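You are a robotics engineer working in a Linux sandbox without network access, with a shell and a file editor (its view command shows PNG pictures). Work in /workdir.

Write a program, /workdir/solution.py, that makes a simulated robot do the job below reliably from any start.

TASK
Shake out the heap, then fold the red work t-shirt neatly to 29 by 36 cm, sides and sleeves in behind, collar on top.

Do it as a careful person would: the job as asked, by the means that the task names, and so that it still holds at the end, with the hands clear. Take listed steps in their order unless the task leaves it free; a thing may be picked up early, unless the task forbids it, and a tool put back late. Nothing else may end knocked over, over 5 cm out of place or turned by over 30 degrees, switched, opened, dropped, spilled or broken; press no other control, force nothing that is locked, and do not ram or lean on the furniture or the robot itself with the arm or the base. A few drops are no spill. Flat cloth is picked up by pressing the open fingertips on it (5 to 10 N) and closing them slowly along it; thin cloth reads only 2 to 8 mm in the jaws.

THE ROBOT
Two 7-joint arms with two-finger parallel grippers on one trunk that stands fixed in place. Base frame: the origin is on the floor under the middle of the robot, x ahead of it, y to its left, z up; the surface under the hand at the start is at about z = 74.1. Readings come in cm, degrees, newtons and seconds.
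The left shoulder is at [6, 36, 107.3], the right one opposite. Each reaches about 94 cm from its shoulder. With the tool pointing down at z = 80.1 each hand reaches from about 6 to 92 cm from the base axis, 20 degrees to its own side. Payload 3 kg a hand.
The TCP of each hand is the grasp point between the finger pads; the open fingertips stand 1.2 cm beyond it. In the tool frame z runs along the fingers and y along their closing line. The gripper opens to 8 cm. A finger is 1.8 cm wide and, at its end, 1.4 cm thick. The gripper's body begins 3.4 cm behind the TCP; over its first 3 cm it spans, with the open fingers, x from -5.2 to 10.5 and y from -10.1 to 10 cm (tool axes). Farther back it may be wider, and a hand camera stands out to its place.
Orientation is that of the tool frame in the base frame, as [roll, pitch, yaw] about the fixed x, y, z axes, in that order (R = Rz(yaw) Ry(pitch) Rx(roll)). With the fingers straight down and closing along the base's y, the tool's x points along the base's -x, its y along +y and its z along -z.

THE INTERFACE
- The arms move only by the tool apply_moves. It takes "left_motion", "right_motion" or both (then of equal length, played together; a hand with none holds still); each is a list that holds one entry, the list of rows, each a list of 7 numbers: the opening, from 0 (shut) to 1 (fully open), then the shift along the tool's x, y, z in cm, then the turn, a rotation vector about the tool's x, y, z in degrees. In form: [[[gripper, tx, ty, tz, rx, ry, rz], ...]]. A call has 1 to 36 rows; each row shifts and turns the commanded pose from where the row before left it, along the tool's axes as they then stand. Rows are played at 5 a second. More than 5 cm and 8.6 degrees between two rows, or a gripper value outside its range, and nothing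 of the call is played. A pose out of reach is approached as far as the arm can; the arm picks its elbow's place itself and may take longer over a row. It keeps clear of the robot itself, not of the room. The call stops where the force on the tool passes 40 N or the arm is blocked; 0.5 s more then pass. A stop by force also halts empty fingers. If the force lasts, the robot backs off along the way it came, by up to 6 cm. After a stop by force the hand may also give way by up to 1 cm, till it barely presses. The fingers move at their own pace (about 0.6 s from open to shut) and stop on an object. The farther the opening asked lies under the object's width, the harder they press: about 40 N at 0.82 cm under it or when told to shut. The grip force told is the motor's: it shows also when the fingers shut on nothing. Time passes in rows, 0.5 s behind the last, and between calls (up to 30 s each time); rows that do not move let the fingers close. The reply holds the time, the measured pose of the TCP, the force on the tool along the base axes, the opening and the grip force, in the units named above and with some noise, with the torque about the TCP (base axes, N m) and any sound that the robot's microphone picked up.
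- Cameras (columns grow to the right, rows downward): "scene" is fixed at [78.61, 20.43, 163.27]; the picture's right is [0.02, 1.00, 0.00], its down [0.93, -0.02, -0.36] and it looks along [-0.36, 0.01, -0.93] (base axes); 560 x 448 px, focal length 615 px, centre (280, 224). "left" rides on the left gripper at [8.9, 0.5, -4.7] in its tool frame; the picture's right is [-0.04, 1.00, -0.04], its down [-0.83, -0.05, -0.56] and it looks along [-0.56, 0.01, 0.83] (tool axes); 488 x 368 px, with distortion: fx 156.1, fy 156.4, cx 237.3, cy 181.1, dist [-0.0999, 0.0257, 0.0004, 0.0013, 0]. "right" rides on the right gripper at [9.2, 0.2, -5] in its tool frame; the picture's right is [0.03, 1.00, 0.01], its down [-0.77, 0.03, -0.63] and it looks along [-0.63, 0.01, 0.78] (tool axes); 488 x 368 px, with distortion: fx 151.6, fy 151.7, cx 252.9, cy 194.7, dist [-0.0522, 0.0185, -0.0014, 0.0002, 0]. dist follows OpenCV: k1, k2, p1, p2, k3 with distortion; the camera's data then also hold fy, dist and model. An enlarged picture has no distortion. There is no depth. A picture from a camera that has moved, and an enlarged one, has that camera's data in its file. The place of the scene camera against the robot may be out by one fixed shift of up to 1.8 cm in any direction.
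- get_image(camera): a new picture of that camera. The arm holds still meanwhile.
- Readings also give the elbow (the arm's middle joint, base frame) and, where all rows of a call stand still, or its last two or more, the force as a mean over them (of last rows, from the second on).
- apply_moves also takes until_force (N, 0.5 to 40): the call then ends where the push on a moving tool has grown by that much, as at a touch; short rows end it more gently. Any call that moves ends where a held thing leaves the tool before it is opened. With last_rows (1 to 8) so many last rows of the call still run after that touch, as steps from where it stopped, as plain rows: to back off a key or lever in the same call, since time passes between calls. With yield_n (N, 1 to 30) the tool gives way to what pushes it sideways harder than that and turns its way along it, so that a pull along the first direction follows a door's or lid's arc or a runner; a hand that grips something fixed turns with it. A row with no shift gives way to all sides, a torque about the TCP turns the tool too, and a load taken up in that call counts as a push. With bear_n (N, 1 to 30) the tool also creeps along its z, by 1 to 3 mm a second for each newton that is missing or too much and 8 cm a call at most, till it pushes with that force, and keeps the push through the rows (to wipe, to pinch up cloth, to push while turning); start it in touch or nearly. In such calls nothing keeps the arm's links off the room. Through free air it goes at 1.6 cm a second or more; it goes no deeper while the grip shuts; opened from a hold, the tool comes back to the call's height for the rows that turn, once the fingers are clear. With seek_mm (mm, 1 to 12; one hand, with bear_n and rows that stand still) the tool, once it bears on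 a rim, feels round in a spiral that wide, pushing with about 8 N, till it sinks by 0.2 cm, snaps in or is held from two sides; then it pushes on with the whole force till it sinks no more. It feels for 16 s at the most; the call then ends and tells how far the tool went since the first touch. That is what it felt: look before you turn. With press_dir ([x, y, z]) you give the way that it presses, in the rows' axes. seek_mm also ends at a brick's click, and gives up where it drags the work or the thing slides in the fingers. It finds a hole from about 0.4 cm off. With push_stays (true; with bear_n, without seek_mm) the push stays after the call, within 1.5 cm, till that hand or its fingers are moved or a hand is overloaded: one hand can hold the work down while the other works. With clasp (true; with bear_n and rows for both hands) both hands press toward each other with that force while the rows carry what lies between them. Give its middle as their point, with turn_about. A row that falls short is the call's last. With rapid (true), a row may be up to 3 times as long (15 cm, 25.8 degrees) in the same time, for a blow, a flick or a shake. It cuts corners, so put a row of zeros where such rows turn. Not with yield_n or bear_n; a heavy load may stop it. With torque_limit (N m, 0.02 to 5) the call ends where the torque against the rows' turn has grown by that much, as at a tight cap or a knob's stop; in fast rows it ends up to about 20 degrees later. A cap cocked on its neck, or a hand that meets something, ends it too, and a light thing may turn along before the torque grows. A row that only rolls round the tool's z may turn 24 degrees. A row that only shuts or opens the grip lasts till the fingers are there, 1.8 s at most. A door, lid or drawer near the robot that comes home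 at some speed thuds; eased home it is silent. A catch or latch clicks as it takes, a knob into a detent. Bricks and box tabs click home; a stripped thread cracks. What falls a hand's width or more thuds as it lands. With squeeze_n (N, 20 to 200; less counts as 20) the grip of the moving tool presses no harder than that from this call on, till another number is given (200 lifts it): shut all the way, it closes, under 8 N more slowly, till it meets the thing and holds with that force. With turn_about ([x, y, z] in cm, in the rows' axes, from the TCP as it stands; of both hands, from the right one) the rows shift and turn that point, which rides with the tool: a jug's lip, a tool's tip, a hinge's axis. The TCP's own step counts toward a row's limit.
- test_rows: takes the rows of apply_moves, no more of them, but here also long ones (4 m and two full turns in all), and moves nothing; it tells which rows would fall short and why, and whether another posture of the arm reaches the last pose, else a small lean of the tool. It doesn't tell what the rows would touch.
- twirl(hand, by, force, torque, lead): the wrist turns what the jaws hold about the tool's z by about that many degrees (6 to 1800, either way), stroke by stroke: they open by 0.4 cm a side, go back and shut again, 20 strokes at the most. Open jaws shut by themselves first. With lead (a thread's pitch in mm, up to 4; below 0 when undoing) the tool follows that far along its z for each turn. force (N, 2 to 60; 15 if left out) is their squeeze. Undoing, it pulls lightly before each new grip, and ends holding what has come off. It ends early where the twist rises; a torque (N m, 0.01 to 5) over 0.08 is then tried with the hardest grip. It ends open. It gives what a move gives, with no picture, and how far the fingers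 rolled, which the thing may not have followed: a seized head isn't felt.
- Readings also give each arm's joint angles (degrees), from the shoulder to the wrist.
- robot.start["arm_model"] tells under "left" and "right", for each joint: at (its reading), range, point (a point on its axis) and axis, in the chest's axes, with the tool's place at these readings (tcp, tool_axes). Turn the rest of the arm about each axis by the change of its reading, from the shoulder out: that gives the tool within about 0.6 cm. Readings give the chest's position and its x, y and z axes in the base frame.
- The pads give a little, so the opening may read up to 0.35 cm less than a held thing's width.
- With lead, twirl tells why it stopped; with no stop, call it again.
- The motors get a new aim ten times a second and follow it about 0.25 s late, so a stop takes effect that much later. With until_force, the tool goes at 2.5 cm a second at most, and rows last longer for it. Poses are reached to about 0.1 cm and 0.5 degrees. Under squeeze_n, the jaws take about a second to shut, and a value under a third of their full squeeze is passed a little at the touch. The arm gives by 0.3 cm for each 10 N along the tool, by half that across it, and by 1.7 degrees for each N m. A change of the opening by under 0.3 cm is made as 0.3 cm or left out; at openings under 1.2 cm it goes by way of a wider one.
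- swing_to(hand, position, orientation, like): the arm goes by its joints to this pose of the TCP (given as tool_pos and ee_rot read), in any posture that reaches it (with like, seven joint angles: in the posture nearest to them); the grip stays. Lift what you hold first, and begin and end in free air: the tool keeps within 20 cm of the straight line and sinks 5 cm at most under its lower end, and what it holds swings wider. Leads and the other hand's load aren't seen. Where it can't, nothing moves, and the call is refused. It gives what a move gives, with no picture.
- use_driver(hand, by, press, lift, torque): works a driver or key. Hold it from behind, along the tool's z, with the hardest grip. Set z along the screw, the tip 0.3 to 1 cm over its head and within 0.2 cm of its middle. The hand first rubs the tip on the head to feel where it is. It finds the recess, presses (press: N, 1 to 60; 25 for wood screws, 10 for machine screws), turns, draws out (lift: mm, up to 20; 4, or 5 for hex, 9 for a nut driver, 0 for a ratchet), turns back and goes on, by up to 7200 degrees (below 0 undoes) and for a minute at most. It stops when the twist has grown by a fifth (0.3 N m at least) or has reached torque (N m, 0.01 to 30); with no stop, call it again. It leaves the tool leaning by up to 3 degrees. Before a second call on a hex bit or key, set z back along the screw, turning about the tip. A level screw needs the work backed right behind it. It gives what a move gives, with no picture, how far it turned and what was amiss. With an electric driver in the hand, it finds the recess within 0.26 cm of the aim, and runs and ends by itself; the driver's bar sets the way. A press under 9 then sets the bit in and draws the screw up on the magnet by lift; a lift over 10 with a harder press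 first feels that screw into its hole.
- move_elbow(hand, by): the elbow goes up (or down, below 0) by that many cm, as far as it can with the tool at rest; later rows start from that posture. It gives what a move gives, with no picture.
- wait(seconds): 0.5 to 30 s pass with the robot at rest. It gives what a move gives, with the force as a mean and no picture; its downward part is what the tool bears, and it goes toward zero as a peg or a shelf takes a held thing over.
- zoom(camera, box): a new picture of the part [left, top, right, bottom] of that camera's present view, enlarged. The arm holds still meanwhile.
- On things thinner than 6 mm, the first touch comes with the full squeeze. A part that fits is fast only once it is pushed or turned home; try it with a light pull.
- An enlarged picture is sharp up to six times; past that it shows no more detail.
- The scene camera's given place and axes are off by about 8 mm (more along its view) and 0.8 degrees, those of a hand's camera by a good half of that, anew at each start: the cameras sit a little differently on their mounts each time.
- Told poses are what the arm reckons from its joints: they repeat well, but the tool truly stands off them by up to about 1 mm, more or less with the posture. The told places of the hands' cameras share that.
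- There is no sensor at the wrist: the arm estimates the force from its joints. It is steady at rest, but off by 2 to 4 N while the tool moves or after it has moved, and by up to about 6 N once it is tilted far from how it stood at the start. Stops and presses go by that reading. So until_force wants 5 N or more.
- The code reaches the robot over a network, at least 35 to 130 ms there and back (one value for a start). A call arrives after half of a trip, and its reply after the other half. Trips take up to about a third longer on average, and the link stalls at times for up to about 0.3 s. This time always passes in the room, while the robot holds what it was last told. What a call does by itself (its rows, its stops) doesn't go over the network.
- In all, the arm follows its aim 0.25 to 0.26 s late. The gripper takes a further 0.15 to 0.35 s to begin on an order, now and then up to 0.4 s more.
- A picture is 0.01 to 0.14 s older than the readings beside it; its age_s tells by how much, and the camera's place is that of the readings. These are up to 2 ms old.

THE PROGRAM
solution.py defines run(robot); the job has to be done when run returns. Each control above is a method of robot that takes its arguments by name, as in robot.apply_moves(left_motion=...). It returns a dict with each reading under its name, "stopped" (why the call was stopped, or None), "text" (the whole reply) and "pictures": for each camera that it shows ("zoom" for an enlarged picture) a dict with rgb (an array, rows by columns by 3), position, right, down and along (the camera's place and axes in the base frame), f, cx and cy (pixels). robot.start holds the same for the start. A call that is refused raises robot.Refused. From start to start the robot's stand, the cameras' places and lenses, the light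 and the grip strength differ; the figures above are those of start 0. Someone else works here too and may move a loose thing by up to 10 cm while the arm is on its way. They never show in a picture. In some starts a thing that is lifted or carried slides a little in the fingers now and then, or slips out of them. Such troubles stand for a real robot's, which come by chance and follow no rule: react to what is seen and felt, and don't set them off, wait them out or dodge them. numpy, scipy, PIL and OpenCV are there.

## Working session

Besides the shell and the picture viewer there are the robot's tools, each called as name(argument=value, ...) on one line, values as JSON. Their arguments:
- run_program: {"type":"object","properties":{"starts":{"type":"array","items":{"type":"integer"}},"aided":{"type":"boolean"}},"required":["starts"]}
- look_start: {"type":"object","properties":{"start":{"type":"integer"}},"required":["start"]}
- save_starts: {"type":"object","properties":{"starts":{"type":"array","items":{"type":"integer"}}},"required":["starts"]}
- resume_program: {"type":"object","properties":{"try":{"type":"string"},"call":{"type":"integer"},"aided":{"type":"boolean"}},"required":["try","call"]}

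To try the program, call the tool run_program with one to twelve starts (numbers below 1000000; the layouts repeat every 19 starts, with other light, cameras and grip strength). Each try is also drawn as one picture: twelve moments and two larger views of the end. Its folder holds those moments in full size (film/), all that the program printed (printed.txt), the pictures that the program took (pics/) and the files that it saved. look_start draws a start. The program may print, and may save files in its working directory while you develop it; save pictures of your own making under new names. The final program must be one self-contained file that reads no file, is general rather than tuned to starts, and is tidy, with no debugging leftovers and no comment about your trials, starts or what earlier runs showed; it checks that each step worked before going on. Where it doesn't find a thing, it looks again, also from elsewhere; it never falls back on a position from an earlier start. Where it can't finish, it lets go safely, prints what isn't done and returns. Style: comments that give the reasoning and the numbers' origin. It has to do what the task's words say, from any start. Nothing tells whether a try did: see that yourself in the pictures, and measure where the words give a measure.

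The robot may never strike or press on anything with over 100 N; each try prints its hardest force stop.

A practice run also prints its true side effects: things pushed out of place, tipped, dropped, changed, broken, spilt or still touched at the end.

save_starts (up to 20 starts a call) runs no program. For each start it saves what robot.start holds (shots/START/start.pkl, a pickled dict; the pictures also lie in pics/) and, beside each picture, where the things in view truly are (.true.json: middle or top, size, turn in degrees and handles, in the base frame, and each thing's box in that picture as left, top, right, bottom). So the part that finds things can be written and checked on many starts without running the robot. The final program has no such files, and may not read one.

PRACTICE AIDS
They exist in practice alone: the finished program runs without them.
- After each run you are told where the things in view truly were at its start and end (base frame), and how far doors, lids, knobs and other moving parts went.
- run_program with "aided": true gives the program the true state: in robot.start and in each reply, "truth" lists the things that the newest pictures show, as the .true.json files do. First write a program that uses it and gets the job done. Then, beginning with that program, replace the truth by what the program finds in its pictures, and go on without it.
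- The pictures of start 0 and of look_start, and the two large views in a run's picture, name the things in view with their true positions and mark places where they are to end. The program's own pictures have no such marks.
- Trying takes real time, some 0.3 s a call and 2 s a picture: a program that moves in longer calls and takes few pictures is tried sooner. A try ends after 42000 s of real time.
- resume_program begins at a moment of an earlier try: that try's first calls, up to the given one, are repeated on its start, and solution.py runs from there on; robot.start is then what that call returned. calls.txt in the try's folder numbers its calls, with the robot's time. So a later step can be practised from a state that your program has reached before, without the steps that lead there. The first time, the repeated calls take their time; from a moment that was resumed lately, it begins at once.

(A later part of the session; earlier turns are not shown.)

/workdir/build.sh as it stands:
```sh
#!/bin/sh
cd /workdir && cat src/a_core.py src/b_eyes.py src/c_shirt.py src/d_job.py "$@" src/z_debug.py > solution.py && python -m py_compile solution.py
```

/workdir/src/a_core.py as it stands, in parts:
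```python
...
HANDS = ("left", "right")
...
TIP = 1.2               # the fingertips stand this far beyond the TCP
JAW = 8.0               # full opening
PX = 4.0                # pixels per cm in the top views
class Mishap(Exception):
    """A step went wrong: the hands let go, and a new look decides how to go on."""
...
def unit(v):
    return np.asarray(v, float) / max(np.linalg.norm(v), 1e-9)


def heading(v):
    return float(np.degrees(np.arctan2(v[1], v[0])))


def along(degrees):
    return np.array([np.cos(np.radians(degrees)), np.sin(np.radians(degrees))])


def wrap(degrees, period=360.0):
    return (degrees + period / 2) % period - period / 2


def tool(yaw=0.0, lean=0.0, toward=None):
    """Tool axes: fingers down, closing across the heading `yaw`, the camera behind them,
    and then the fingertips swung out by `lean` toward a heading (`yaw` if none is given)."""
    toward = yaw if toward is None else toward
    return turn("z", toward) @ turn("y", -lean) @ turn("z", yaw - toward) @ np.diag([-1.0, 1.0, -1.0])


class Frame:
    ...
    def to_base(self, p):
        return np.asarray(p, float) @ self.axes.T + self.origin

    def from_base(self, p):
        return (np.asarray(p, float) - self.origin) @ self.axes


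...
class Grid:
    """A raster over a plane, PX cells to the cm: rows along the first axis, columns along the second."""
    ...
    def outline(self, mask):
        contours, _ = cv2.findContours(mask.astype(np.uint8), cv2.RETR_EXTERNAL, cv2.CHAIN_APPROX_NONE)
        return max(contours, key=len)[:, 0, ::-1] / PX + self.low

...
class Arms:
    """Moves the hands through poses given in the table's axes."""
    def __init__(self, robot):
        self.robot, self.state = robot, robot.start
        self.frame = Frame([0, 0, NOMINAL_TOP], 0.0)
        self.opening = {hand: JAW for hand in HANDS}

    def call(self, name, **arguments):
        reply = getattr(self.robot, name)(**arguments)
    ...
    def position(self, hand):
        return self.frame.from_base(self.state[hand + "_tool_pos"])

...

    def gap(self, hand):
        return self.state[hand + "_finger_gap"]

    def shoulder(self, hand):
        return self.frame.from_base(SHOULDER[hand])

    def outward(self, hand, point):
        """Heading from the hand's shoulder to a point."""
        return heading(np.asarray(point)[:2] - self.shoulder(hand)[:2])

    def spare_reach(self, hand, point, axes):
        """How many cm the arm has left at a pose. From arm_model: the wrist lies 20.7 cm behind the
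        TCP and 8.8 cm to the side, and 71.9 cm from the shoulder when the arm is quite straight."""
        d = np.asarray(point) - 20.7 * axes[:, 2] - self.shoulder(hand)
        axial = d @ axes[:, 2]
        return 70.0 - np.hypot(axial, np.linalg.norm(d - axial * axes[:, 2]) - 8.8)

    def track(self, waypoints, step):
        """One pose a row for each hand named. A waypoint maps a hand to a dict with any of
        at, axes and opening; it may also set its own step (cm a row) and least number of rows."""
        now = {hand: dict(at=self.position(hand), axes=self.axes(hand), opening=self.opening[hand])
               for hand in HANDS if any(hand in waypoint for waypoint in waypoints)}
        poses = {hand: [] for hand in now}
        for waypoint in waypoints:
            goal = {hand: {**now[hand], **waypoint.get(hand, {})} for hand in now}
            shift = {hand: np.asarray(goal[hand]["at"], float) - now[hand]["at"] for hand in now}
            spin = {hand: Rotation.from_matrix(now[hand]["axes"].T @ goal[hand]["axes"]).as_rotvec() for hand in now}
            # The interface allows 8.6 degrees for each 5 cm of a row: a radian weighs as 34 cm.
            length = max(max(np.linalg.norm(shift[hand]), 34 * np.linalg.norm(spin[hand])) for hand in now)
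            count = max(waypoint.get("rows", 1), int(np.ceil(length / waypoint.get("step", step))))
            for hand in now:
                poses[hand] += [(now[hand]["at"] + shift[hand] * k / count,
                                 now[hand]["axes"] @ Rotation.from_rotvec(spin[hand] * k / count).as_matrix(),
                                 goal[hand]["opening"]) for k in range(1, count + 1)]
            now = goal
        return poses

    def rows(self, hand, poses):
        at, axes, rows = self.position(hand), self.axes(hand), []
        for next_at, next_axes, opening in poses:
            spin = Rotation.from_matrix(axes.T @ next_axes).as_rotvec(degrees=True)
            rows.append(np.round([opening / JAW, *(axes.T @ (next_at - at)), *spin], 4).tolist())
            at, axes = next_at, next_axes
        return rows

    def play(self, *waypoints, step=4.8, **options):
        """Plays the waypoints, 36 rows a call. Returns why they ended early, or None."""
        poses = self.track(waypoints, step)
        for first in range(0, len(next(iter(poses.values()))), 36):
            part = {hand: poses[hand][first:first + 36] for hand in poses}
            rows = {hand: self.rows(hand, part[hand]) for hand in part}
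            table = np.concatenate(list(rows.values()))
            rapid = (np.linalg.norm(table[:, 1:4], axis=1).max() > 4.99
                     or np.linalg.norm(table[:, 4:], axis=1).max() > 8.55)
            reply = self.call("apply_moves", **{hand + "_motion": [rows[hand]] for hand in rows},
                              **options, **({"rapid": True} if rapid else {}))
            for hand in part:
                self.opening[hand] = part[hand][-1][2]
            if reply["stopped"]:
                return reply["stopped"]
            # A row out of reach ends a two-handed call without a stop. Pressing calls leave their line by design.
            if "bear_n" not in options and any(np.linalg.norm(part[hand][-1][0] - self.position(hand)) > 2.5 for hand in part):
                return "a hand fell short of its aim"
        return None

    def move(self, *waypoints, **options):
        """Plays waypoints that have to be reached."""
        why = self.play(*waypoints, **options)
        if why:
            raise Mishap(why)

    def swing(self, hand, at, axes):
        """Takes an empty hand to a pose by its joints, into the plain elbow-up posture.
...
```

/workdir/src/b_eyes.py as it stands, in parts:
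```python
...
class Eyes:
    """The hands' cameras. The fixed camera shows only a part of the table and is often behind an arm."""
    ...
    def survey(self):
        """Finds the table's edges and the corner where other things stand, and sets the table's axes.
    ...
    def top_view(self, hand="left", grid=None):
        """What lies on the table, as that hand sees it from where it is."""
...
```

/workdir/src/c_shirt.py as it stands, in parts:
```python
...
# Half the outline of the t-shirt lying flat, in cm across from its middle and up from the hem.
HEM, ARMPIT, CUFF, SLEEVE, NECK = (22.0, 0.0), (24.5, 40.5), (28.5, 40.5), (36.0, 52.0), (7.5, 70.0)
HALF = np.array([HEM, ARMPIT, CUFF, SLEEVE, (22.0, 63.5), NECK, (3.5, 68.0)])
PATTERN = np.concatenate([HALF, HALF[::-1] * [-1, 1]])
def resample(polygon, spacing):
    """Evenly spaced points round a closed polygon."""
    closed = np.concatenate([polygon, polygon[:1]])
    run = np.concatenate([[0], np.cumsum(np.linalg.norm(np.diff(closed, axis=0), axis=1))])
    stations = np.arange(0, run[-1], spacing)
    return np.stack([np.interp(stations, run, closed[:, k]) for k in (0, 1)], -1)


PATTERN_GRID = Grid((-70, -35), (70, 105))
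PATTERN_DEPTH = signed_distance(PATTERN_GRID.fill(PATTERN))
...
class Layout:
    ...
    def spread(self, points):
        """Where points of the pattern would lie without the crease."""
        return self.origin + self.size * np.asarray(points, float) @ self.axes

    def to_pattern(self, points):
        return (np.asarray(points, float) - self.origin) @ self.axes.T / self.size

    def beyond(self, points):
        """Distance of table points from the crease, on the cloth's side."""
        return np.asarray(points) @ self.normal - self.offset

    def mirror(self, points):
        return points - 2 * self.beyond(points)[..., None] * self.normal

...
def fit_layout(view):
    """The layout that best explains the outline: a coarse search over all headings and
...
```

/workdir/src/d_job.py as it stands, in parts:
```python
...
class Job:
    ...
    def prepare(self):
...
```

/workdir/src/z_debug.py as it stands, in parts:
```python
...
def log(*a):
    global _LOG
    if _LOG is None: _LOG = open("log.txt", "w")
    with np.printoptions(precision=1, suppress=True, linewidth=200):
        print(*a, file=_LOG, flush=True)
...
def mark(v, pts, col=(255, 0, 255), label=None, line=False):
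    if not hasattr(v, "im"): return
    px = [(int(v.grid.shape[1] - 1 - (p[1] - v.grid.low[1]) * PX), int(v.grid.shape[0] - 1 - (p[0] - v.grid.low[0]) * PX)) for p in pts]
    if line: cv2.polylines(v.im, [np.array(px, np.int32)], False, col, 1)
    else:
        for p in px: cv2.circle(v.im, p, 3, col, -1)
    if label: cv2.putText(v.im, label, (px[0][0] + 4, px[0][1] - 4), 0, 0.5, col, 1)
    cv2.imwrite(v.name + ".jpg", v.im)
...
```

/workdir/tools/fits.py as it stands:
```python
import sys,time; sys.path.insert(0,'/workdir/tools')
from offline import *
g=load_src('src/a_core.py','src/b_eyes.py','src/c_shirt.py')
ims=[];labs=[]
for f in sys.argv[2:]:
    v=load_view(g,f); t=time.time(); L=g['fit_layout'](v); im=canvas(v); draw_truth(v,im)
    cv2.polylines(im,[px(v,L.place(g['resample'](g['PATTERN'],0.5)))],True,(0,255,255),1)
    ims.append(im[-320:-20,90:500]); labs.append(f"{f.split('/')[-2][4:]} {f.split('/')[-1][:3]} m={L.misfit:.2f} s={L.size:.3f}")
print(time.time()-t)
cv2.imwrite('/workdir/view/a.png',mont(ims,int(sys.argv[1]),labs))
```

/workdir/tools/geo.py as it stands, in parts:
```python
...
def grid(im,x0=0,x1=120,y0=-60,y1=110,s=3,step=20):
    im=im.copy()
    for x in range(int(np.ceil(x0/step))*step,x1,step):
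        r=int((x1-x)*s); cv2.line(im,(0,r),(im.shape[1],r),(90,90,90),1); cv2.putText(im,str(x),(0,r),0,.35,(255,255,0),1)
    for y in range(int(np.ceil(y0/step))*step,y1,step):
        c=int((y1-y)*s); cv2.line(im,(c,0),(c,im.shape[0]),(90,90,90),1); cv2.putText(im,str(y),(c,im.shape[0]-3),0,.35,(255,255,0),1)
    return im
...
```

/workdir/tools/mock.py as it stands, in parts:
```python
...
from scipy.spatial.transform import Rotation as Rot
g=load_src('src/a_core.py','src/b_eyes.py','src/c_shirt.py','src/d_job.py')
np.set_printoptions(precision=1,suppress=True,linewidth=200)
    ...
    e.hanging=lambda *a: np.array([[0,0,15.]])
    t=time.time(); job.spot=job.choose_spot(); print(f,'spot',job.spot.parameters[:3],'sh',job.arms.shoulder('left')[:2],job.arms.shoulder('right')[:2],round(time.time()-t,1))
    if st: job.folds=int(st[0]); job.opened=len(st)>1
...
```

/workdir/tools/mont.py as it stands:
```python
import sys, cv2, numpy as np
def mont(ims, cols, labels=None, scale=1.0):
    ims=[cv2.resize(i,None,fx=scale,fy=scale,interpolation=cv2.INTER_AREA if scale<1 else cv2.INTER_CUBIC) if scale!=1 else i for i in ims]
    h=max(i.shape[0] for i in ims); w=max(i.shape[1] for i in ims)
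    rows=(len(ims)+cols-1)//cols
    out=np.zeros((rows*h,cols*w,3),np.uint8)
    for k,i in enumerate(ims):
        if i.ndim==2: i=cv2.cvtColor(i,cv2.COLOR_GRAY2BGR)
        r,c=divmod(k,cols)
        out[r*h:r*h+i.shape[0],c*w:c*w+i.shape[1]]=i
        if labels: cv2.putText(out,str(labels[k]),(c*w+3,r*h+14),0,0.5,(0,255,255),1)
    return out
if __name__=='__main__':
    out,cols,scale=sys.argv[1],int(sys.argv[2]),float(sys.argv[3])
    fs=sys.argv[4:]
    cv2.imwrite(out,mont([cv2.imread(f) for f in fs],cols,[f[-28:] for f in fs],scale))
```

```bash
cd /workdir && for s in 10 9; do grep -v " T {" runs/006_start$s/log.txt | grep -A60 "^\[18\]" | grep -v "^ *File\|^    [a-z~_]" | sed -e 's/ real=[0-9]*//' | awk '/^\[/{printf "\n%s", $0; next}{printf " %s", $0}' | tr -s ' ' | grep -E "bear|REFUSED|TEXT|swing" | cut -c1-420; done
```

```text
[19] swing_to swing [] {'hand': 'left'} t=37.3 l [5.8, 15.3, 22.0] F [0.3, 1.1, 0.1] gap 5.0 q [42, -9, 2, 148, 0, 41, 0]
[21] apply_moves play [3] {'bear_n': 6} t=40.0 l [8.0, 12.1, 1.2] F [-0.9, 1.6, -1.2] gap 5.0 q [42, 27, 1, 140, -3, 12, 2]
[23] swing_to swing [] {'hand': 'left'} t=44.5 l [46.2, 76.6, 22.0] F [0.3, 1.0, -0.6] gap 5.0 q [-33, 30, 0, 93, 0, 56, 0]
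[25] apply_moves play [3] {'bear_n': 6} t=47.2 l [50.1, 77.9, 1.2] F [-0.9, -0.1, 0.6] gap 5.0 q [-33, 57, -1, 78, 1, 43, 0]
[27] swing_to swing [] {'hand': 'right'} t=52.5 r [1.8, 7.6, 22.0] F [0.3, -1.2, 2.3] gap 7.99 q [43, -7, 5, 146, 1, 41, -1]
[29] apply_moves play [3] {'bear_n': 6} t=55.2 r [5.1, 10.1, 1.6] F [0.7, 0.7, 2.6] gap 5.0 q [47, 28, 1, 138, -3, 14, 2]
[31] swing_to swing [] {'hand': 'right'} t=59.3 r [38.3, 8.6, 22.0] F [-0.1, 0.5, 1.9] gap 5.0 q [34, 41, 0, 77, 0, 51, 0]
[33] apply_moves play [3] {'bear_n': 6} t=62.2 r [42.0, 10.0, 1.6] F [1.1, -0.3, 1.3] gap 5.0 q [33, 71, 0, 54, 0, 44, 0]
[34] apply_moves play [5] {} t=63.9 r [42.0, 9.9, 22.0] F [0.2, 0.7, 3.0] gap 5.0 q [33, 50, 0, 60, 0, 58, 0] REFUSED swing_to swing it found no way there; nothing moved Traceback (most recent call last): orientation=Rotation.from_matrix(axes).as_euler("xyz", degrees=True).tolist()) ^^^^^^^^^^^^^^^^^^^^^^^^^^^^^^^^^^^^^^^^^^^^^^^^^^^^^^^^^^^^^^^^^^^^^^^^^^^^^^ ~~~~~~~~~~~~^^ Refused: it found no way there; nothing mo
[19] swing_to swing [] {'hand': 'left'} t=38.6 l [5.2, 14.9, 22.0] F [-0.3, 1.6, -1.2] gap 4.99 q [50, 3, 8, 131, 0, 45, 0]
[21] apply_moves play [3] {'bear_n': 6} t=41.5 l [7.9, 12.0, 1.2] F [0.0, 0.8, 1.9] gap 4.99 q [52, 34, 5, 122, -8, 23, 6]
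[23] swing_to swing [] {'hand': 'left'} t=45.6 l [46.1, 76.9, 22.0] F [-0.1, 1.1, 0.0] gap 4.99 q [-5, 41, -1, 79, 1, 39, -1]
[25] apply_moves play [3] {'bear_n': 6} t=48.6 l [50.2, 78.1, 1.5] F [-0.2, 1.5, 1.0] gap 4.99 q [-5, 72, 0, 53, 1, 33, -1]
[27] swing_to swing [] {'hand': 'right'} t=53.5 r [2.6, 6.8, 22.0] F [0.0, 0.8, 0.6] gap 8.0 q [-4, -50, 50, 166, 43, 60, -32]
[29] apply_moves play [3] {'bear_n': 6} t=56.7 r [5.0, 10.0, 1.6] F [-1.1, 1.5, 1.2] gap 4.99 q [-77, -27, 135, 154, 76, 19, -54]
[31] swing_to swing [] {'hand': 'right'} t=61.2 r [38.4, 8.3, 22.0] F [-0.5, 1.3, 0.1] gap 4.99 q [14, 15, 0, 113, 0, 50, 0]
[33] apply_moves play [3] {'bear_n': 6} t=64.1 r [42.1, 10.0, 1.3] F [-0.5, 0.7, 1.0] gap 4.99 q [13, 43, 0, 103, 0, 33, 0]
[35] swing_to swing [] {'hand': 'right'} t=68.7 r [2.9, 44.2, 22.0] F [-1.1, 0.7, 0.4] gap 4.99 q [61, 22, 0, 103, 0, 54, 0]
[37] apply_moves play [3] {'bear_n': 6} t=72.3 r [3.9, 48.1, 1.5] F [-1.5, 1.0, 1.1] gap 4.99 q [60, 48, 1, 92, -2, 38, 1]
[38] apply_moves play [5] {} t=73.8 TEXT ['right hand out of reach, approached as far as the arm can: row 4 (row 4: the arm would meet the other arm; short by 2.0 cm and 0.0 degrees)'] r [4.0, 47.9, 15.9] F [-0.3, 0.8, 0.4] gap 4.99 q [59, 33, 2, 94, -2, 51, 1] Traceback (most recent call last): <run_path>.Mishap: a hand fell short of its aim 
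```

```bash
cd /workdir && cat > exp/e4.py <<'EOF'


def run(robot):
    job = Job(robot); a = job.arms
    job.prepare()
    def short(w): return (w or "")[11:80].replace("the force on the tool passed its limit", "")
    sh = a.shoulder("left")
    for style in ("steps", "ramp", "rampfree"):
        res = []
        for v, yaw in ((72, 0), (72, 70), (72, -70), (24, 0), (24, 60), (24, -90)):
            p = [5, v]; out = a.outward("left", p)
            a.swing("left", [*p, 25], tool(out + yaw))
            a.move({"left": dict(at=[*p, 1.7], opening=5)})
            a.play({"left": {}, "rows": 8}, bear_n=7)
            z, f = round(float(a.position("left")[2]), 2), a.state["left_ft_force"][2]
            q = a.position("left")
            if style == "steps": w = a.play(*({"left": dict(opening=o)} for o in (3.3, 1.7, 0)), bear_n=7)
            else: w = a.play(*({"left": dict(at=q - [0, 0, 0.01 * k], opening=o)} for k, o in enumerate(np.linspace(5, 0, 9)[1:], 1)), **({"bear_n": 7} if style == "ramp" else {}))
            res.append((z, f, a.state["left_ft_force"][2], short(w)))
            a.play({"left": dict(at=[*p, 25], opening=5)})
        print(style, res)
    def pose(v, z, lr, ll, yl):
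        r, l = [4.5, v, z], [28.5, v, z]
        return {"right": dict(at=r, axes=tool(a.outward("right", r), lr, 90)), "left": dict(at=l, axes=tool(yl, ll, 90))}
    P = pose(8, 18, 0, 0, -45)
    for h in HANDS: a.swing(h, P[h]["at"], P[h]["axes"])
    a.move(pose(8, 3, 0, 0, -45))
    for lr, ll in ((0, 0), (25, -25)):
        poses = a.track([pose(30, 3, lr, ll, -45), pose(62, 3, lr, ll, -45)], 2.001)
        rep = a.robot.test_rows(**{h + "_motion": [a.rows(h, poses[h])] for h in poses})
        log(rep); print(len(poses["left"]), list(rep), rep["text"][:330])
EOF
./build.sh exp/e4.py
```

```text
(no output)
```

run_program(starts=[10,9,8], aided=true)

```text
start 10: the program ran to its end; ended at 243 s after 102 calls; force stops 14, the hardest at 61 N; side effects: none; picture: runs/007_start10/film.png
truly, at the start (base frame, cm): red work t-shirt middle [52.4, 36.6, 77.5], its own corners (two of the hem, then the upper outer ends) [[46.0, 41.0, 74.0], [51.5, 30.6, 74.8], [41.0, 39.4, 74.9], [61.8, 49.8, 73.7]], the middle of its top edge [57.1, 29.7, 73.9], 15% lying open
truly, at the end (base frame, cm): red work t-shirt middle [52.4, 36.6, 77.5], its own corners (two of the hem, then the upper outer ends) [[46.0, 41.0, 74.0], [51.5, 30.6, 74.8], [41.0, 39.4, 74.9], [61.8, 49.8, 73.7]], the middle of its top edge [57.1, 29.7, 73.9], 15% lying open
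steps [(1.19, 4.3, -0.6, 'row 1 (left hand):  at 47 N (th'), (1.22, 5.8, 5.5, ''), (1.21, 7.3, 6.8, ''), (1.2, 1.1, -0.2, 'row 3 (left hand):  at 40 N (th'), (1.2, 7.1, 0.8, 'row 2 (left hand):  at 52 N (th'), (1.22, 6.9, 6.5, '')]
ramp [(1.21, 5.4, -0.2, 'row 4 (left hand):  at 48 N (th'), (1.23, 5.6, 1.9, 'row 3 (left hand):  at 40 N (th'), (1.21, -0.5, -1.3, 'row 4 (left hand):  at 61 N (th'), (1.22, 7.0, -1.9, 'row 1 (left hand):  at 40 N (th'), (1.2, 6.9, 6.1, ''), (1.21, 7.3, -1.2, 'row 8 (left hand):  at 55 N (th')]
rampfree [(1.21, 6.5, -1.4, 'row 4 (left hand):  at 44 N (th'), (1.22, 5.6, 0.2, 'row 5 (left hand):  at 40 N (th'), (1.2, 9.0, -0.4, 'row 5 (left hand):  at 41 N (th'), (1.22, 1.0, 4.8, ''), (1.21, 4.0, 8.2, ''), (1.2, 8.7, 7.1, '')]
28 ['stopped', 'text', 'right hand would fall short', 'truth', 'pictures'] right hand would fall short: row 23, 24, 25, 26, 27, 28 (row 23: the arm is stretched; short by 0.3 cm and 0.0 degrees; no clear posture reaches the last pose from here)
28 ['stopped', 'text', 'right hand would fall short', 'truth', 'pictures'] right hand would fall short: row 27, 28 (row 27: the arm is stretched; short by 1.5 cm and 1.0 degrees; no clear posture reaches the last pose from here)
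real 146

start 9: the program ran to its end; ended at 212 s after 99 calls; force stops 10, the hardest at 80 N; side effects: none; picture: runs/007_start9/film.png
truly, at the start (base frame, cm): red work t-shirt middle [67.9, 16.6, 79.2], its own corners (two of the hem, then the upper outer ends) [[68.8, 25.9, 75.1], [69.5, 15.2, 74.9], [57.0, 26.8, 76.0], [75.0, 22.3, 74.9]], the middle of its top edge [62.8, 6.4, 75.2], 12% lying open
truly, at the end (base frame, cm): red work t-shirt middle [67.9, 16.6, 79.2], its own corners (two of the hem, then the upper outer ends) [[68.8, 25.9, 75.1], [69.5, 15.2, 74.9], [57.0, 26.8, 76.0], [75.0, 22.3, 74.9]], the middle of its top edge [62.8, 6.4, 75.2], 12% lying open
steps [(1.2, 1.2, 6.2, ''), (1.22, 6.9, 5.1, ''), (1.22, 6.5, 5.7, 'row 3 (left hand):  at 44 N (th'), (1.22, 8.2, 5.5, ''), (1.2, 6.3, 6.4, ''), (1.19, 6.8, 0.7, 'row 1 (left hand):  at 40 N (th')]
ramp [(1.19, 6.3, -0.1, 'row 7 (left hand):  at 40 N (th'), (1.21, 7.2, 6.7, ''), (1.2, 8.4, -0.5, 'row 8 (left hand):  at 80 N (th'), (1.2, 5.2, -0.3, 'row 3 (left hand):  at 40 N (th'), (1.19, 8.6, 8.5, ''), (1.2, 7.1, 9.2, '')]
rampfree [(1.21, 7.0, 0.5, 'row 1 (left hand):  at 40 N (th'), (1.2, 6.5, -0.6, 'row 2 (left hand):  at 40 N (th'), (1.18, 9.0, -0.6, 'row 5 (left hand):  at 40 N (th'), (1.2, 7.7, -0.2, 'row 1 (left hand):  at 40 N (th'), (1.19, 9.3, 10.0, ''), (1.2, 6.5, 11.7, '')]
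 "solution.py", line 888, in _dcall
    rep = _call(self, name, **kw)
  File "solution.py", line 156, in call
    reply = getattr(self.robot, name)(**arguments)
           ~~~~~~~~~~~~^^
Refused: it found no way there; nothing moved

real 126

start 8: the program ran to its end; ended at 233 s after 102 calls; force stops 16, the hardest at 67 N; side effects: none; picture: runs/007_start8/film.png
truly, at the start (base frame, cm): red work t-shirt middle [64.4, 26.8, 78.3], its own corners (two of the hem, then the upper outer ends) [[64.0, 36.2, 74.2], [66.2, 25.7, 74.0], [52.2, 35.3, 75.0], [70.6, 33.4, 74.0]], the middle of its top edge [60.8, 16.0, 74.3], 12% lying open
truly, at the end (base frame, cm): red work t-shirt middle [64.4, 26.8, 78.3], its own corners (two of the hem, then the upper outer ends) [[64.0, 36.2, 74.2], [66.2, 25.7, 74.0], [52.2, 35.3, 75.0], [70.6, 33.4, 74.0]], the middle of its top edge [60.8, 16.0, 74.3], 12% lying open
steps [(1.18, 6.3, -0.8, 'row 1 (left hand):  at 40 N (th'), (1.19, 7.4, 0.6, 'row 1 (left hand):  at 51 N (th'), (1.23, 6.4, -0.9, 'row 3 (left hand):  at 60 N (th'), (1.19, 7.7, -0.8, 'row 1 (left hand):  at 56 N (th'), (1.18, 5.1, -1.0, 'row 2 (left hand):  at 46 N (th'), (1.24, 0.0, -1.0, '')]
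ramp [(1.21, 6.5, -1.0, 'row 1 (left hand):  at 40 N (th'), (1.19, 10.1, 8.0, ''), (1.21, 6.9, -1.1, 'row 8 (left hand):  at 40 N (th'), (1.18, 8.6, 0.4, 'row 7 (left hand):  at 40 N (th'), (1.18, 8.9, -0.4, 'row 3 (left hand):  at 40 N (th'), (1.24, -1.2, 0.1, 'row 8 (left hand):  at 67 N (th')]
rampfree [(1.2, 6.7, -1.3, 'row 4 (left hand):  at 64 N (th'), (1.19, 9.5, 11.0, ''), (1.22, 6.9, 5.7, ''), (1.19, 4.5, -0.6, 'row 6 (left hand):  at 45 N (th'), (1.18, 6.4, 8.9, ''), (1.2, 8.2, 0.2, 'row 6 (left hand):  at 40 N (th')]
28 ['stopped', 'text', 'right hand would fall short', 'truth', 'pictures'] right hand would fall short: row 26, 27, 28 (row 26: the arm is stretched; short by 1.3 cm and 0.0 degrees; no clear posture reaches the last pose from here)
28 ['stopped', 'text', 'every row is in reach', 'truth', 'pictures'] every row is in reach
real 137
```

```bash
cd /workdir
python - <<'EOF'
s=open('src/a_core.py').read()
s=s.replace('''        self.opening = {hand: JAW for hand in HANDS}
''','''        self.opening = {hand: JAW for hand in HANDS}
        self.aims = {}      # commanded poses in the base frame, where known: rows count from these
''')
s=s.replace('''    def gap(self, hand):''','''    def aim(self, hand):
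        """The pose that the hand is told to hold. After a stop, that is the measured one."""
        if hand not in self.aims:
            return self.position(hand), self.axes(hand)
        return self.frame.from_base(self.aims[hand][0]), self.frame.axes.T @ self.aims[hand][1]

    def gap(self, hand):''')
s=s.replace('''        now = {hand: dict(at=self.position(hand), axes=self.axes(hand), opening=self.opening[hand])''','''        now = {hand: dict(zip(("at", "axes"), self.aim(hand)), opening=self.opening[hand])''')
s=s.replace('''        at, axes, rows = self.position(hand), self.axes(hand), []''','''        (at, axes), rows = self.aim(hand), []''')
old=s[s.index('            for hand in part:\n                self.opening'):s.index('        return None\n\n    def move')]
s=s.replace(old,'''            # A row out of reach ends a two-handed call without a stop.
            short = any(np.linalg.norm(part[hand][-1][0] - self.position(hand)) > 1.5 for hand in part)
            for hand in part:
                at, axes, self.opening[hand] = part[hand][-1]
                self.aims[hand] = self.frame.to_base(at), self.frame.axes @ axes
                if short or reply["stopped"]:
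                    del self.aims[hand]
            if short or reply["stopped"]:
                return reply["stopped"] or "a hand fell short of its aim"
''')
s=s.replace('''.as_euler("xyz", degrees=True).tolist())''','''.as_euler("xyz", degrees=True).tolist())
        self.aims[hand] = at, axes''')
open('src/a_core.py','w').write(s)
s=open('src/c_shirt.py').read()
s=s.replace('(22.0, 0.0), (24.5, 40.5), (28.5, 40.5), (36.0, 52.0), (7.5, 70.0)','(22.7, 0.0), (22.7, 39.5), (28.0, 40.0), (35.5, 51.0), (7.5, 69.5)').replace('(22.0, 63.5), NECK, (3.5, 68.0)','(22.0, 62.5), NECK, (3.5, 67.7)')
open('src/c_shirt.py','w').write(s)
EOF
cat > src/d_job.py <<'EOF'


# ---------------------------------------------------------------- handling cloth

PINCH = 4.5         # opening for a pinch: it gathers a pleat half as high, about the length of the pads
HOLDING = 0.08      # least gap that tells of cloth in the jaws: empty they read 0.0, two layers 0.35
RAPID = 14.5        # cm a row for shakes; the interface allows 15


def tip(view, direction, near=None, inset=3.0):
    """Where to pinch the cloth's outermost point in a direction (within 7 cm of a place, if one
    is given), and the heading from that point into the cloth."""
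    points = view.points if near is None else view.points[np.linalg.norm(view.points - near, axis=1) < 7]
    if len(points) == 0:
        raise Mishap("there is no cloth where a corner should lie")
    end = points[np.argmax(points @ direction)]
    inward = unit(view.points[np.linalg.norm(view.points - end, axis=1) < 7].mean(0) - end)
    return end + inset * inward, heading(inward)


def rim(view, near, inset=2.5):
    """The point nearest to a place that lies just so far inside the cloth's outline."""
    points = view.grid.points(np.abs(view.depth - inset) < 0.2)
    return points[np.argmin(np.linalg.norm(points - near, axis=1))]


def floor(axes):
    """Height of the TCP when the fingertips, 1.8 cm wide, just touch the table."""
    return TIP * abs(axes[2, 2]) + 0.9 * abs(axes[2, 0])


class Hands:
    """Pinching, carrying and letting go of cloth."""

    def __init__(self, arms, eyes):
        self.arms, self.eyes = arms, eyes

    def grip_axes(self, hand, point, yaw):
        """Tool axes for a pinch that closes across the heading yaw, or None if the point is out of reach.
        Far out the tool has to lean, by 20 degrees at most for its camera's sake, and so to turn outward."""
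        out = self.arms.outward(hand, point)
        for lean, share in ((0, 1), (5, 1), (10, 1), (15, 1), (20, 1), (20, 0.6), (20, 0.3), (20, 0)):
            axes = tool(out + share * wrap(yaw - out, 180), lean)
            if min(point) > 1 and self.arms.spare_reach(hand, [*point, TIP], axes) > 0:
                return axes
        return None

    def carry(self, hand, point, yaw=None):
        """The pose in which a hand holds cloth at a point: the higher and farther, the more it leans out."""
        out = self.arms.outward(hand, point)
        yaw = out if yaw is None else yaw
        for lean in np.arange(np.clip(point[2] - 28, 0, 75), 91, 5):
            if self.arms.spare_reach(hand, point, tool(yaw, lean, out)) > 1.5:
                break
        return dict(at=np.array(point, float), axes=tool(yaw, lean, out))

    def both(self, points, yaws={}, **pace):
        return {**{hand: self.carry(hand, point, yaws.get(hand)) for hand, point in points.items()}, **pace}

    def yaws(self):
        return {hand: heading(self.arms.axes(hand)[:, 1]) - 90 for hand in HANDS}

    def reaches(self, points):
        return all(self.arms.spare_reach(hand, point, self.carry(hand, point)["axes"]) > 1 for hand, point in points.items())

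    def pinch(self, grips, opening=PINCH):
        """Presses the open fingertips on the cloth and closes them along it. grips: hand -> (point, yaw)."""
        arms = self.arms
        axes = {hand: self.grip_axes(hand, *grips[hand]) for hand in grips}
        if any(a is None for a in axes.values()):
            raise Mishap("a place to pinch is out of reach")

        def above(hand, distance):
            return np.array([*grips[hand][0], floor(axes[hand])]) - distance * axes[hand][:, 2]

        for hand in sorted(grips, reverse=True):
            arms.swing(hand, self.clear_of(hand, above(hand, 9)), axes[hand])
        arms.move({hand: dict(at=above(hand, 9), opening=opening) for hand in grips})
        arms.play({hand: dict(at=above(hand, 0.9)) for hand in grips})
        # The arm gives 0.3 cm for 10 N, so aiming at the table presses flat cloth with about 7 N.
        if arms.play({hand: dict(at=above(hand, 0.03)) for hand in grips}, step=0.3, until_force=9):
            for hand in grips:
                arms.play({hand: dict(at=above(hand, max(arms.position(hand)[2] - floor(axes[hand]) - 0.3, 0.03)))})
        # Fingers that close on the bare table chatter hard; where they came down beside the cloth, they hover.
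        bare = [hand for hand in grips if arms.position(hand)[2] < floor(axes[hand]) + 0.11]
        if bare:
            arms.play({hand: dict(at=above(hand, 0.18)) for hand in bare})
        # A row that only closes would wait for the fingers; a hair of motion keeps them going evenly.
        for _ in range(2):
            steps = enumerate(np.linspace(min(arms.gap(hand) for hand in grips), 0, 7)[1:], 1)
            if not arms.play(*({hand: dict(at=arms.aim(hand)[0] + [0.01 * k, 0, 0], opening=gap) for hand in grips} for k, gap in steps), {"rows": 1}):
                break
        self.check_hold(grips)

    def clear_of(self, hand, point):
        """A place well over the cloth near a point, at a distance from the shoulder that suits the arm."""
        shoulder = self.arms.shoulder(hand)[:2]
        return np.array([*(shoulder + unit(point[:2] - shoulder) * np.clip(np.linalg.norm(point[:2] - shoulder), 38, 72)), 22])

    def check_hold(self, hands):
        for hand in hands:
            if self.arms.gap(hand) < HOLDING:
                raise Mishap(f"the {hand} hand holds no cloth")

    def release(self, hands):
        """Opens the fingers where they are and lifts them clear."""
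        arms = self.arms
        arms.play({hand: dict(opening=PINCH) for hand in hands})
        arms.play({hand: dict(at=arms.position(hand) - 5 * arms.axes(hand)[:, 2]) for hand in hands},
                  {**{hand: dict(at=self.clear_of(hand, arms.position(hand)) - [0, 0, 7]) for hand in hands}, "step": 8})

    def shake(self, pose):
        """Waypoints for two quick jerks down and up again; each pauses for a row, or its corner would be cut."""
        return [{**{hand: dict(at=pose[hand]["at"] - [0, 0, drop]) for hand in HANDS if hand in pose}, "step": RAPID}
                for drop in (12, 12, 0, 0, 12, 12, 0, 0)]


def drape(ends, ahead, out, height):
    return {hand: np.array([*(end + out * ahead), height]) for hand, end in ends.items()}


# ---------------------------------------------------------------- the job

WIDTH, LENGTH = 29.0, 36.0
LOW = 2.2       # height of the TCP when cloth is dragged or put down


def shoulder_point(across):
    return np.array([across, np.interp(abs(across), HALF[5:2:-1, 0], HALF[5:2:-1, 1]) - 2.8])


class Job:
    def __init__(self, robot):
        self.arms = Arms(robot)
        self.eyes = Eyes(self.arms)
        self.hands = Hands(self.arms, self.eyes)
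        self.opened = False     # whether it has lain spread out
        self.folds = 0

    def park(self):
        frame = self.arms.frame
        if np.linalg.norm(frame.to_base(self.arms.position("right")) - [40, -52, 112]) > 2:
            self.arms.swing("right", frame.from_base([40, -52, 112]), frame.axes.T @ tool(80, 62))

    def look(self):
        self.park()
        self.arms.swing("left", [31, 48, 64], tool(180, 22, 0))
        return self.eyes.top_view()

    def prepare(self):
        arms = self.arms
        self.park()
        arms.swing("left", [60, 27, 66], tool(180, 22, 0))
        if not self.eyes.survey():
            raise Mishap("no shirt")
        spot = [16, 80]
        arms.swing("left", [*spot, 22], tool(0))
        arms.move({"left": dict(at=[*spot, 3.5])})
        arms.play({"left": dict(at=[*spot, -1.5])}, step=0.3, until_force=6)
        arms.frame.origin[2] += arms.position("left")[2] - TIP
        arms.move({"left": dict(at=[*spot, 22])})
        log("TABLE", np.round(arms.frame.origin, 2).tolist(), heading(arms.frame.axes[:, 0]), self.eyes.deep, self.eyes.clutter)

    def rope(self, point, yaw):
        """Shakes the shirt out from one pinch and lays it along the table."""
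        arms, hands = self.arms, self.hands
        hands.pinch({"left": (point, yaw)})
        shoulder = arms.shoulder("left")
        top = np.array([24, max(shoulder[1] - np.sqrt(max(61 ** 2 - (24 - shoulder[0]) ** 2, 0)), 14), 92])
        pose = hands.both({"left": top}, step=10)
        start = arms.position("left")
        arms.move({"left": dict(at=start + [0, 0, 4])}, hands.both({"left": [*(0.4 * start + 0.6 * top)[:2], 45]}, step=10),
                  pose, *hands.shake(pose))
        hands.check_hold(["left"])
        hanging = self.eyes.hanging("right", "left")
        length = np.clip(top[2] - hanging[:, 2].min(), 35, 82) if len(hanging) else 70
        run = min(length, 110 - top[1])
        log("  HANG", top, "L", round(length, 1))
        arms.move(hands.both({"left": [*top[:2], length]}), hands.both({"left": [16, top[1] + run + 1, 4]}), step=8)
        hands.check_hold(["left"])
        return length

    def lay(self, right, direction, span, depth, yaws={}):
        """Lifts the shirt between both hands, draws it taut, shakes it and drags it onto the table from far back."""
        arms, hands = self.arms, self.hands
        ahead = along(heading(direction) - 90)

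        def hung(out, height):
            return drape({"right": right, "left": right + span * direction}, ahead, out, height)
        back = 22 - right[0]
        arms.move({hand: dict(at=arms.position(hand) - 4 * arms.axes(hand)[:, 2]) for hand in HANDS},
                  hands.both(hung(back, 30), yaws, step=8), hands.both(hung(back, depth + 10), yaws, step=9))
        hands.check_hold(HANDS)
        pull = np.array([*direction, 0]) * (82 - span) / 2
        arms.play({"left": dict(at=arms.aim("left")[0] + pull), "right": dict(at=arms.aim("right")[0] - pull)}, step=0.5, until_force=6)
        taut = np.linalg.norm(arms.position("left") - arms.position("right"))
        log("  TAUT", round(span, 1), round(taut, 1))
        span = max(span, taut - 2)
        pose = hands.both(hung(back, depth + 10), yaws)
        out = next((out for out in range(int(depth) + 6, 30, -2)
                    if hands.reaches(hung(out, depth + 4)) and hands.reaches(hung(out, depth - 12))), 30)
        log("  FLING", back, out)
        arms.move(pose, *hands.shake(pose), hands.both(hung(out, depth + 4), yaws, step=11.5), hands.both(hung(out, depth - 12), yaws, step=8.5),
                  hands.both(hung(10, 7), yaws, step=7), hands.both(hung(0, LOW), yaws, step=3))
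        hands.check_hold(HANDS)
        hands.release(HANDS)

    def stretch(self):
        """Takes the rope's tail with the right hand and lays the shirt out between the two grips."""
        arms = self.arms
        arms.swing("right", [14, 16, 42], tool(45))
        view = self.eyes.top_view("right", Grid((-12, -12), (60, 80)))
        grip = tip(view, np.array([0, -1.0]), inset=2.5)
        mark(view, [grip[0]])
        self.hands.pinch({"right": grip})
        self.lay(np.array([4.0, 12.0]), along(90), np.linalg.norm(arms.position("left") - arms.position("right")), 52)

    def exposed(self, view, layout, point):
        """Whether a point of the pattern lies on seen cloth, with no other part of the shirt over or under it."""
        flat = layout.spread(point)
        twin = layout.to_pattern(layout.mirror(flat))
        alone = PATTERN_GRID.at(PATTERN_DEPTH, twin)[0] < -3 or np.linalg.norm(twin - point) < 12
        return alone and view.grid.at(view.depth, layout.place(point))[0] > -2

    def corner_grip(self, view, layout, corner, inset=3.0):
        """Pinch point and heading at the seen corner nearest to one of the pattern."""
        place = layout.place(corner)
        distances = np.linalg.norm(view.points - place, axis=1)
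        return tip(view, unit(place - view.points[distances < distances.min() + 14].mean(0)), place, inset)

    def side_grips(self, view, layout, fold):
        """Grips on the hem (right hand) and the shoulder (left hand) of one side, or None."""
        for side in (1, -1):
            hem = np.array([side * WIDTH / 2, 2.5] if fold else [side * (HEM[0] - 2), 2])
            shoulder = shoulder_point(side * (WIDTH / 2 if fold else 20))
            if not (self.exposed(view, layout, hem) and self.exposed(view, layout, shoulder)):
                continue
            left = rim(view, layout.place(shoulder))
            right, yaw = (rim(view, layout.place(hem)), None) if fold else self.corner_grip(view, layout, [side * HEM[0], 0])
            line = heading(left - right)
            grips = {"left": (left, line), "right": (right, line if fold else yaw)}
            if (52 < np.linalg.norm(left - right) < 70 and 20 < line < 130
                    and all(self.hands.grip_axes(hand, *grips[hand]) is not None for hand in HANDS)):
                return grips
        return None

    def loose_grip(self, view, layout):
        """Where to pick the shirt up for a shake: by a sleeve if one can be told, else by the thinnest tip."""
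        options = []
        if layout.misfit < 0.9 and view.area > 1500:
            for side in sorted((1, -1), key=lambda side: -layout.place(shoulder_point(28 * side))[0]):
                if self.exposed(view, layout, shoulder_point(29 * side)):
                    options.append((rim(view, layout.place(shoulder_point(29 * side))), 0))
        if view.area > 1000:
            options.append(tip(view, along(0), inset=2.0))
        tips = [tip(view, along(angle), inset=2.5) for angle in range(0, 360, 10)]
        options += sorted(tips, key=lambda option: np.sum(np.linalg.norm(view.points - option[0], axis=1) < 9))
        for option in options:
            if self.hands.grip_axes("left", *option) is not None:
                return option
        raise Mishap("no part of the shirt is in reach")

    def far_fold(self, view, layout):
        arms, hands = self.arms, self.hands
        side = max(([1, 1], [-1, 1]), key=lambda side: layout.place(np.multiply(SLEEVE, side))[0])
        grips = {"left": self.corner_grip(view, layout, np.multiply(SLEEVE, side), 3.5),
                 "right": self.corner_grip(view, layout, np.multiply(HEM, side), 2.5)}
        mark(view, [g[0] for g in grips.values()])
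        hands.pinch(grips, 4.0)
        waypoints = []
        for angle in range(30, 181, 30):
            waypoint = {}
            for hand, (end, _) in grips.items():
                radius = layout.beyond(end) - WIDTH
                at = [*(end - layout.normal * radius * (1 - along(angle)[0])), LOW + 0.4 + 0.7 * radius * along(angle)[1]]
                first = Rotation.from_matrix(arms.axes(hand))
                last = Rotation.from_matrix(tool(arms.outward(hand, at), 20))
                waypoint[hand] = dict(at=at, axes=(first * Rotation.from_rotvec((first.inv() * last).as_rotvec() * angle / 180)).as_matrix())
            waypoints.append(waypoint)
        arms.move(*waypoints, step=4.8)
        hands.check_hold(HANDS)
        hands.release(HANDS)

    def end_grips(self, view, inset):
        """Grips on both corners of the folded shirt's right end, and the way along it to the left."""
        middle, axis, width, length = box(view)
        across = along(heading(axis) - 90)
        grips = {}
        for hand, side in (("left", 1), ("right", -1)):
            line = middle + side * (width / 2 - 3.5) * across
            lane = view.points[np.abs((view.points - line) @ across) < 1]
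            grips[hand] = line + axis * (np.min((lane - line) @ axis) + inset), heading(across)
        mark(view, [g[0] for g in grips.values()])
        return grips, axis, length

    def half_fold(self, view):
        arms, hands = self.arms, self.hands
        grips, axis, length = self.end_grips(view, 1.8)
        hands.pinch(grips, 3.5)
        ends, yaws = {hand: grips[hand][0] for hand in HANDS}, hands.yaws()
        travel = 2 * (length - LENGTH - 1.8)
        slide = next(s for s in range(10, 40) if np.linalg.norm(ends["right"] + (travel - s) * axis - arms.shoulder("right")[:2]) < 77)
        log("  SLIDE", slide)
        arms.move(*(hands.both(drape(ends, axis, run, height), yaws) for run, height in ((-3, 4), (-slide, 6))), step=4)
        arms.move(*(hands.both(drape(ends, axis, run - slide, height), yaws) for run, height in ((12, 12), (travel - 16, 12), (travel - 4, 6), (travel, LOW + 0.6))))
        hands.check_hold(HANDS)
        hands.release(HANDS)

    def turn_over(self, view):
        arms, hands = self.arms, self.hands
        grips, axis, length = self.end_grips(view, 2.0)
        hands.pinch(grips)
        ends, yaws = {hand: grips[hand][0] for hand in HANDS}, hands.yaws()
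        back = 7 - min(end[1] for end in ends.values())
        arms.move(*(hands.both(drape(ends, axis, run, height), yaws) for run, height in ((0, 5), (back / 2, length - 6), (back, length + 3))), step=6)
        arms.move(*(hands.both(drape(ends, axis, back + run, height), yaws) for run, height in ((length - 2, 6), (length + 6, LOW + 0.6))))
        hands.check_hold(HANDS)
        hands.release(HANDS)

    def step(self):
        """Looks at the shirt and does what comes next. Returns True when the job is done."""
        view = self.look()
        folds, self.folds = self.folds, 0
        log("  BOX", folds, *box(view)[:2], np.array(box(view)[2:]), "fill", round(view.area / np.prod(box(view)[2:]), 2))
        if folds == 4:
            return True
        if folds >= 2:
            log("ACT", "half_fold" if folds == 2 else "turn_over")
            (self.half_fold if folds == 2 else self.turn_over)(view)
            self.folds = folds + 1
            return False
        layout = fit_layout(view)
        mark(view, layout.place(resample(PATTERN, 0.5)), (255, 255, 0), line=True)
        face_up = view.pale.sum() > 30 * PX ** 2
        known = layout.misfit < 1.0 and view.area > 1500
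        log("  FIT", layout.parameters, "misfit", round(layout.misfit, 2), "face_up", face_up)
        if folds == 1 and known and not face_up:
            log("ACT far_fold")
            self.far_fold(view, layout)
            self.folds = 2
            return False
        fold = bool(face_up and view.area > 2600)
        grips = self.side_grips(view, layout, fold) if known else None
        if grips is None:
            point, yaw = self.loose_grip(view, layout)
            mark(view, [point])
            log("ACT rope")
            if self.rope(point, yaw) > 60:
                log("ACT stretch")
                self.stretch()
            else:
                self.hands.release(["left"])
            return False
        mark(view, [g[0] for g in grips.values()])
        span = np.linalg.norm(grips["left"][0] - grips["right"][0])
        log("ACT side", "fold" if fold else "open", round(span, 1))
        self.hands.pinch(grips)
        right = np.array([4.5 if fold else min(4.5, self.arms.shoulder("right")[0] + 35), 11])
        self.lay(right, unit([4.5, 73] - right), span - 2, 50 if fold else 56, self.hands.yaws() if fold else {})
        self.folds = int(fold)
        return False

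    def let_go(self):
        """Lowers whatever the hands hold onto the free part of the table, and opens them."""
        arms, hands = self.arms, self.hands
        holding = [hand for hand in HANDS if HOLDING < arms.gap(hand) < 2 and arms.position(hand)[2] > 12]
        if holding:
            places = {"left": [22, 62, 8], "right": [18, 22, 8]}
            arms.play(hands.both({hand: [*places[hand][:2], max(arms.position(hand)[2], 45)] for hand in holding}),
                      hands.both({hand: places[hand] for hand in holding}), step=7)
        for hand in HANDS:
            if arms.gap(hand) < 3 or arms.position(hand)[2] < 12:
                hands.release([hand])


def box(view):
    """The smallest rectangle round the cloth: its middle, its axis along the table, its size across and along that."""
    middle, (a, b), angle = cv2.minAreaRect(view.grid.outline(view.cloth).astype(np.float32))
    if abs(wrap(angle, 180)) > 45:
        a, b, angle = b, a, angle - 90
    return np.array(middle), along(wrap(angle, 180) + 90), a, b


def run(robot):
    job = Job(robot)
    job.prepare()
    for _ in range(12):
        try:
            if job.step():
                return
        except (Mishap, robot.Refused) as trouble:
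            log("MISHAP", trouble)
            job.let_go()
        if _time.time() - _T0 > 2700 and job.folds == 0: break
    job.look()
EOF
./build.sh; sed -i 's/job.spot=job.choose_spot(); //; s/,.spot.,job.spot.parameters\[:3\]//' tools/mock.py; python tools/mock.py -v runs/005_start10/v07*.pkl runs/005_start3/v06*.pkl 2>&1 | tail -32;  python tools/mock.py $(ls runs/005_start3/v06*.pkl):1 $(ls runs/005_start3/v07*.pkl):2 $(ls runs/005_start2/v06*.pkl):2  $(ls runs/005_start10/v01*.pkl):3 runs/005_start5/v04*.pkl; python tools/fits.py 4 runs/005_start{0/v05,0/v07,1/v05,1/v07,2/v03,2/v08,3/v06,4/v07,5/v08,7/v07,8/v08,10/v03,13/v04,13/v08,16/v06,11/v08}*.pkl; python tools/mont.py view/a.png 1 0.75 view/a.png
```

```text
    l 30 [ 5.4 90.9  2.2] lean 0 spare 2.2 near 45
    r 30 [ 1.4 11.   2.2] lean 0 spare 1.2 near 46
    l 1 [ 5.4 90.9  2.2] lean 0 spare 31.8 near 45
    r 1 [ 1.4 11.   2.2] lean 0 spare 31.4 near 46
    l 3 [ 5.4 90.9 15. ] lean 0 spare 32.4 near 45
    r 3 [ 1.4 11.  15. ] lean 0 spare 32.0 near 46
runs/005_start3/v06_c65.pkl sh [-31.5  53.8] [-20.8 -17.4] 0.0
  BOX 0 [17.7 36.2] [0.1 1. ] [46.8 64. ] fill 0.73
  FIT [ 7.7  5.1 87.2  0.9 -1.8  0.1] misfit 0.61 face_up False
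ACT side open 55.1
    l 3 [29.  60.5 10.2] lean 0 spare 17.7 near 61
    r 3 [26.   5.5 10.2] lean 0 spare 26.3 near 52
    l 2 [29.  60.5  2.1] lean 0 spare 16.9 near 61
    r 2 [26.   5.5  2.1] lean 0 spare 25.4 near 52
    l 3 [29.  60.5  1.2] lean 0 spare 16.7 near 61
    r 3 [26.   5.5  1.2] lean 0 spare 25.1 near 52
    l 1 [29.  60.5  1.4] lean 0 spare 16.7 near 61
    r 1 [26.   5.5  1.4] lean 0 spare 25.2 near 52
    l 7 [29.1 60.5  1.4] lean 0 spare 16.7 near 61
    r 7 [26.1  5.5  1.4] lean 0 spare 25.1 near 52
    l 12 [22.  64.1 66. ] lean 38 spare 14.3 near 54
    r 12 [22. 11. 66.] lean 38 spare 16.2 near 51
    l 29 [22.  78.5 66. ] lean 38 spare 11.1 near 55
    r 29 [22.  -3.5 66. ] lean 38 spare 16.3 near 45
  TAUT 53.1 82.0
  FLING 17.5 42
    l 29 [ 4.5 91.   2.2] lean 0 spare 1.9 near 52
    r 29 [ 4.5 11.   2.2] lean 0 spare 2.6 near 38
    l 1 [ 4.5 91.   2.2] lean 0 spare 25.8 near 52
    r 1 [ 4.5 11.   2.2] lean 0 spare 38.9 near 38
    l 3 [ 4.5 91.  15. ] lean 0 spare 26.3 near 52
    r 3 [ 4.5 11.  15. ] lean 0 spare 39.7 near 38
runs/005_start3/v06_c65.pkl sh [-31.5  53.8] [-20.8 -17.4] 0.0
  BOX 1 [17.7 36.2] [0.1 1. ] [46.8 64. ] fill 0.73
  FIT [ 7.7  5.1 87.2  0.9 -1.8  0.1] misfit 0.61 face_up False
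ACT far_fold
runs/005_start3/v07_c79.pkl sh [-31.5  53.8] [-20.8 -17.4] 0.0
  BOX 2 [14.6 37.1] [0. 1.] [35.1 62.8] fill 0.86
ACT half_fold
MISHAP a place to pinch is out of reach
runs/005_start2/v06_c65.pkl sh [-32.2  49.9] [-20.9 -21.2] 0.0
  BOX 2 [16.  36.9] [0. 1.] [35.  58.2] fill 0.81
ACT half_fold
  SLIDE 10
runs/005_start10/v01_c9.pkl sh [-17.4  51.5] [-33.6 -18.7] 0.0
  BOX 3 [29.5 40.3] [-0.3  0.9] [30.7 23.1] fill 0.72
ACT turn_over
runs/005_start5/v04_c45.pkl sh [-21.5  51.7] [-26.5 -20.1] 0.0
  BOX 0 [15.1 46. ] [0.5 0.9] [52.1 66.2] fill 0.69
  FIT [ 8.5 16.5 79.   0.9 -3.1 -1.8] misfit 1.06 face_up True
ACT rope
  HANG [24 14 92] L 77.0
ACT stretch
  TAUT 77.7 82.0
  FLING 18.0 50
0.22518682479858398
```

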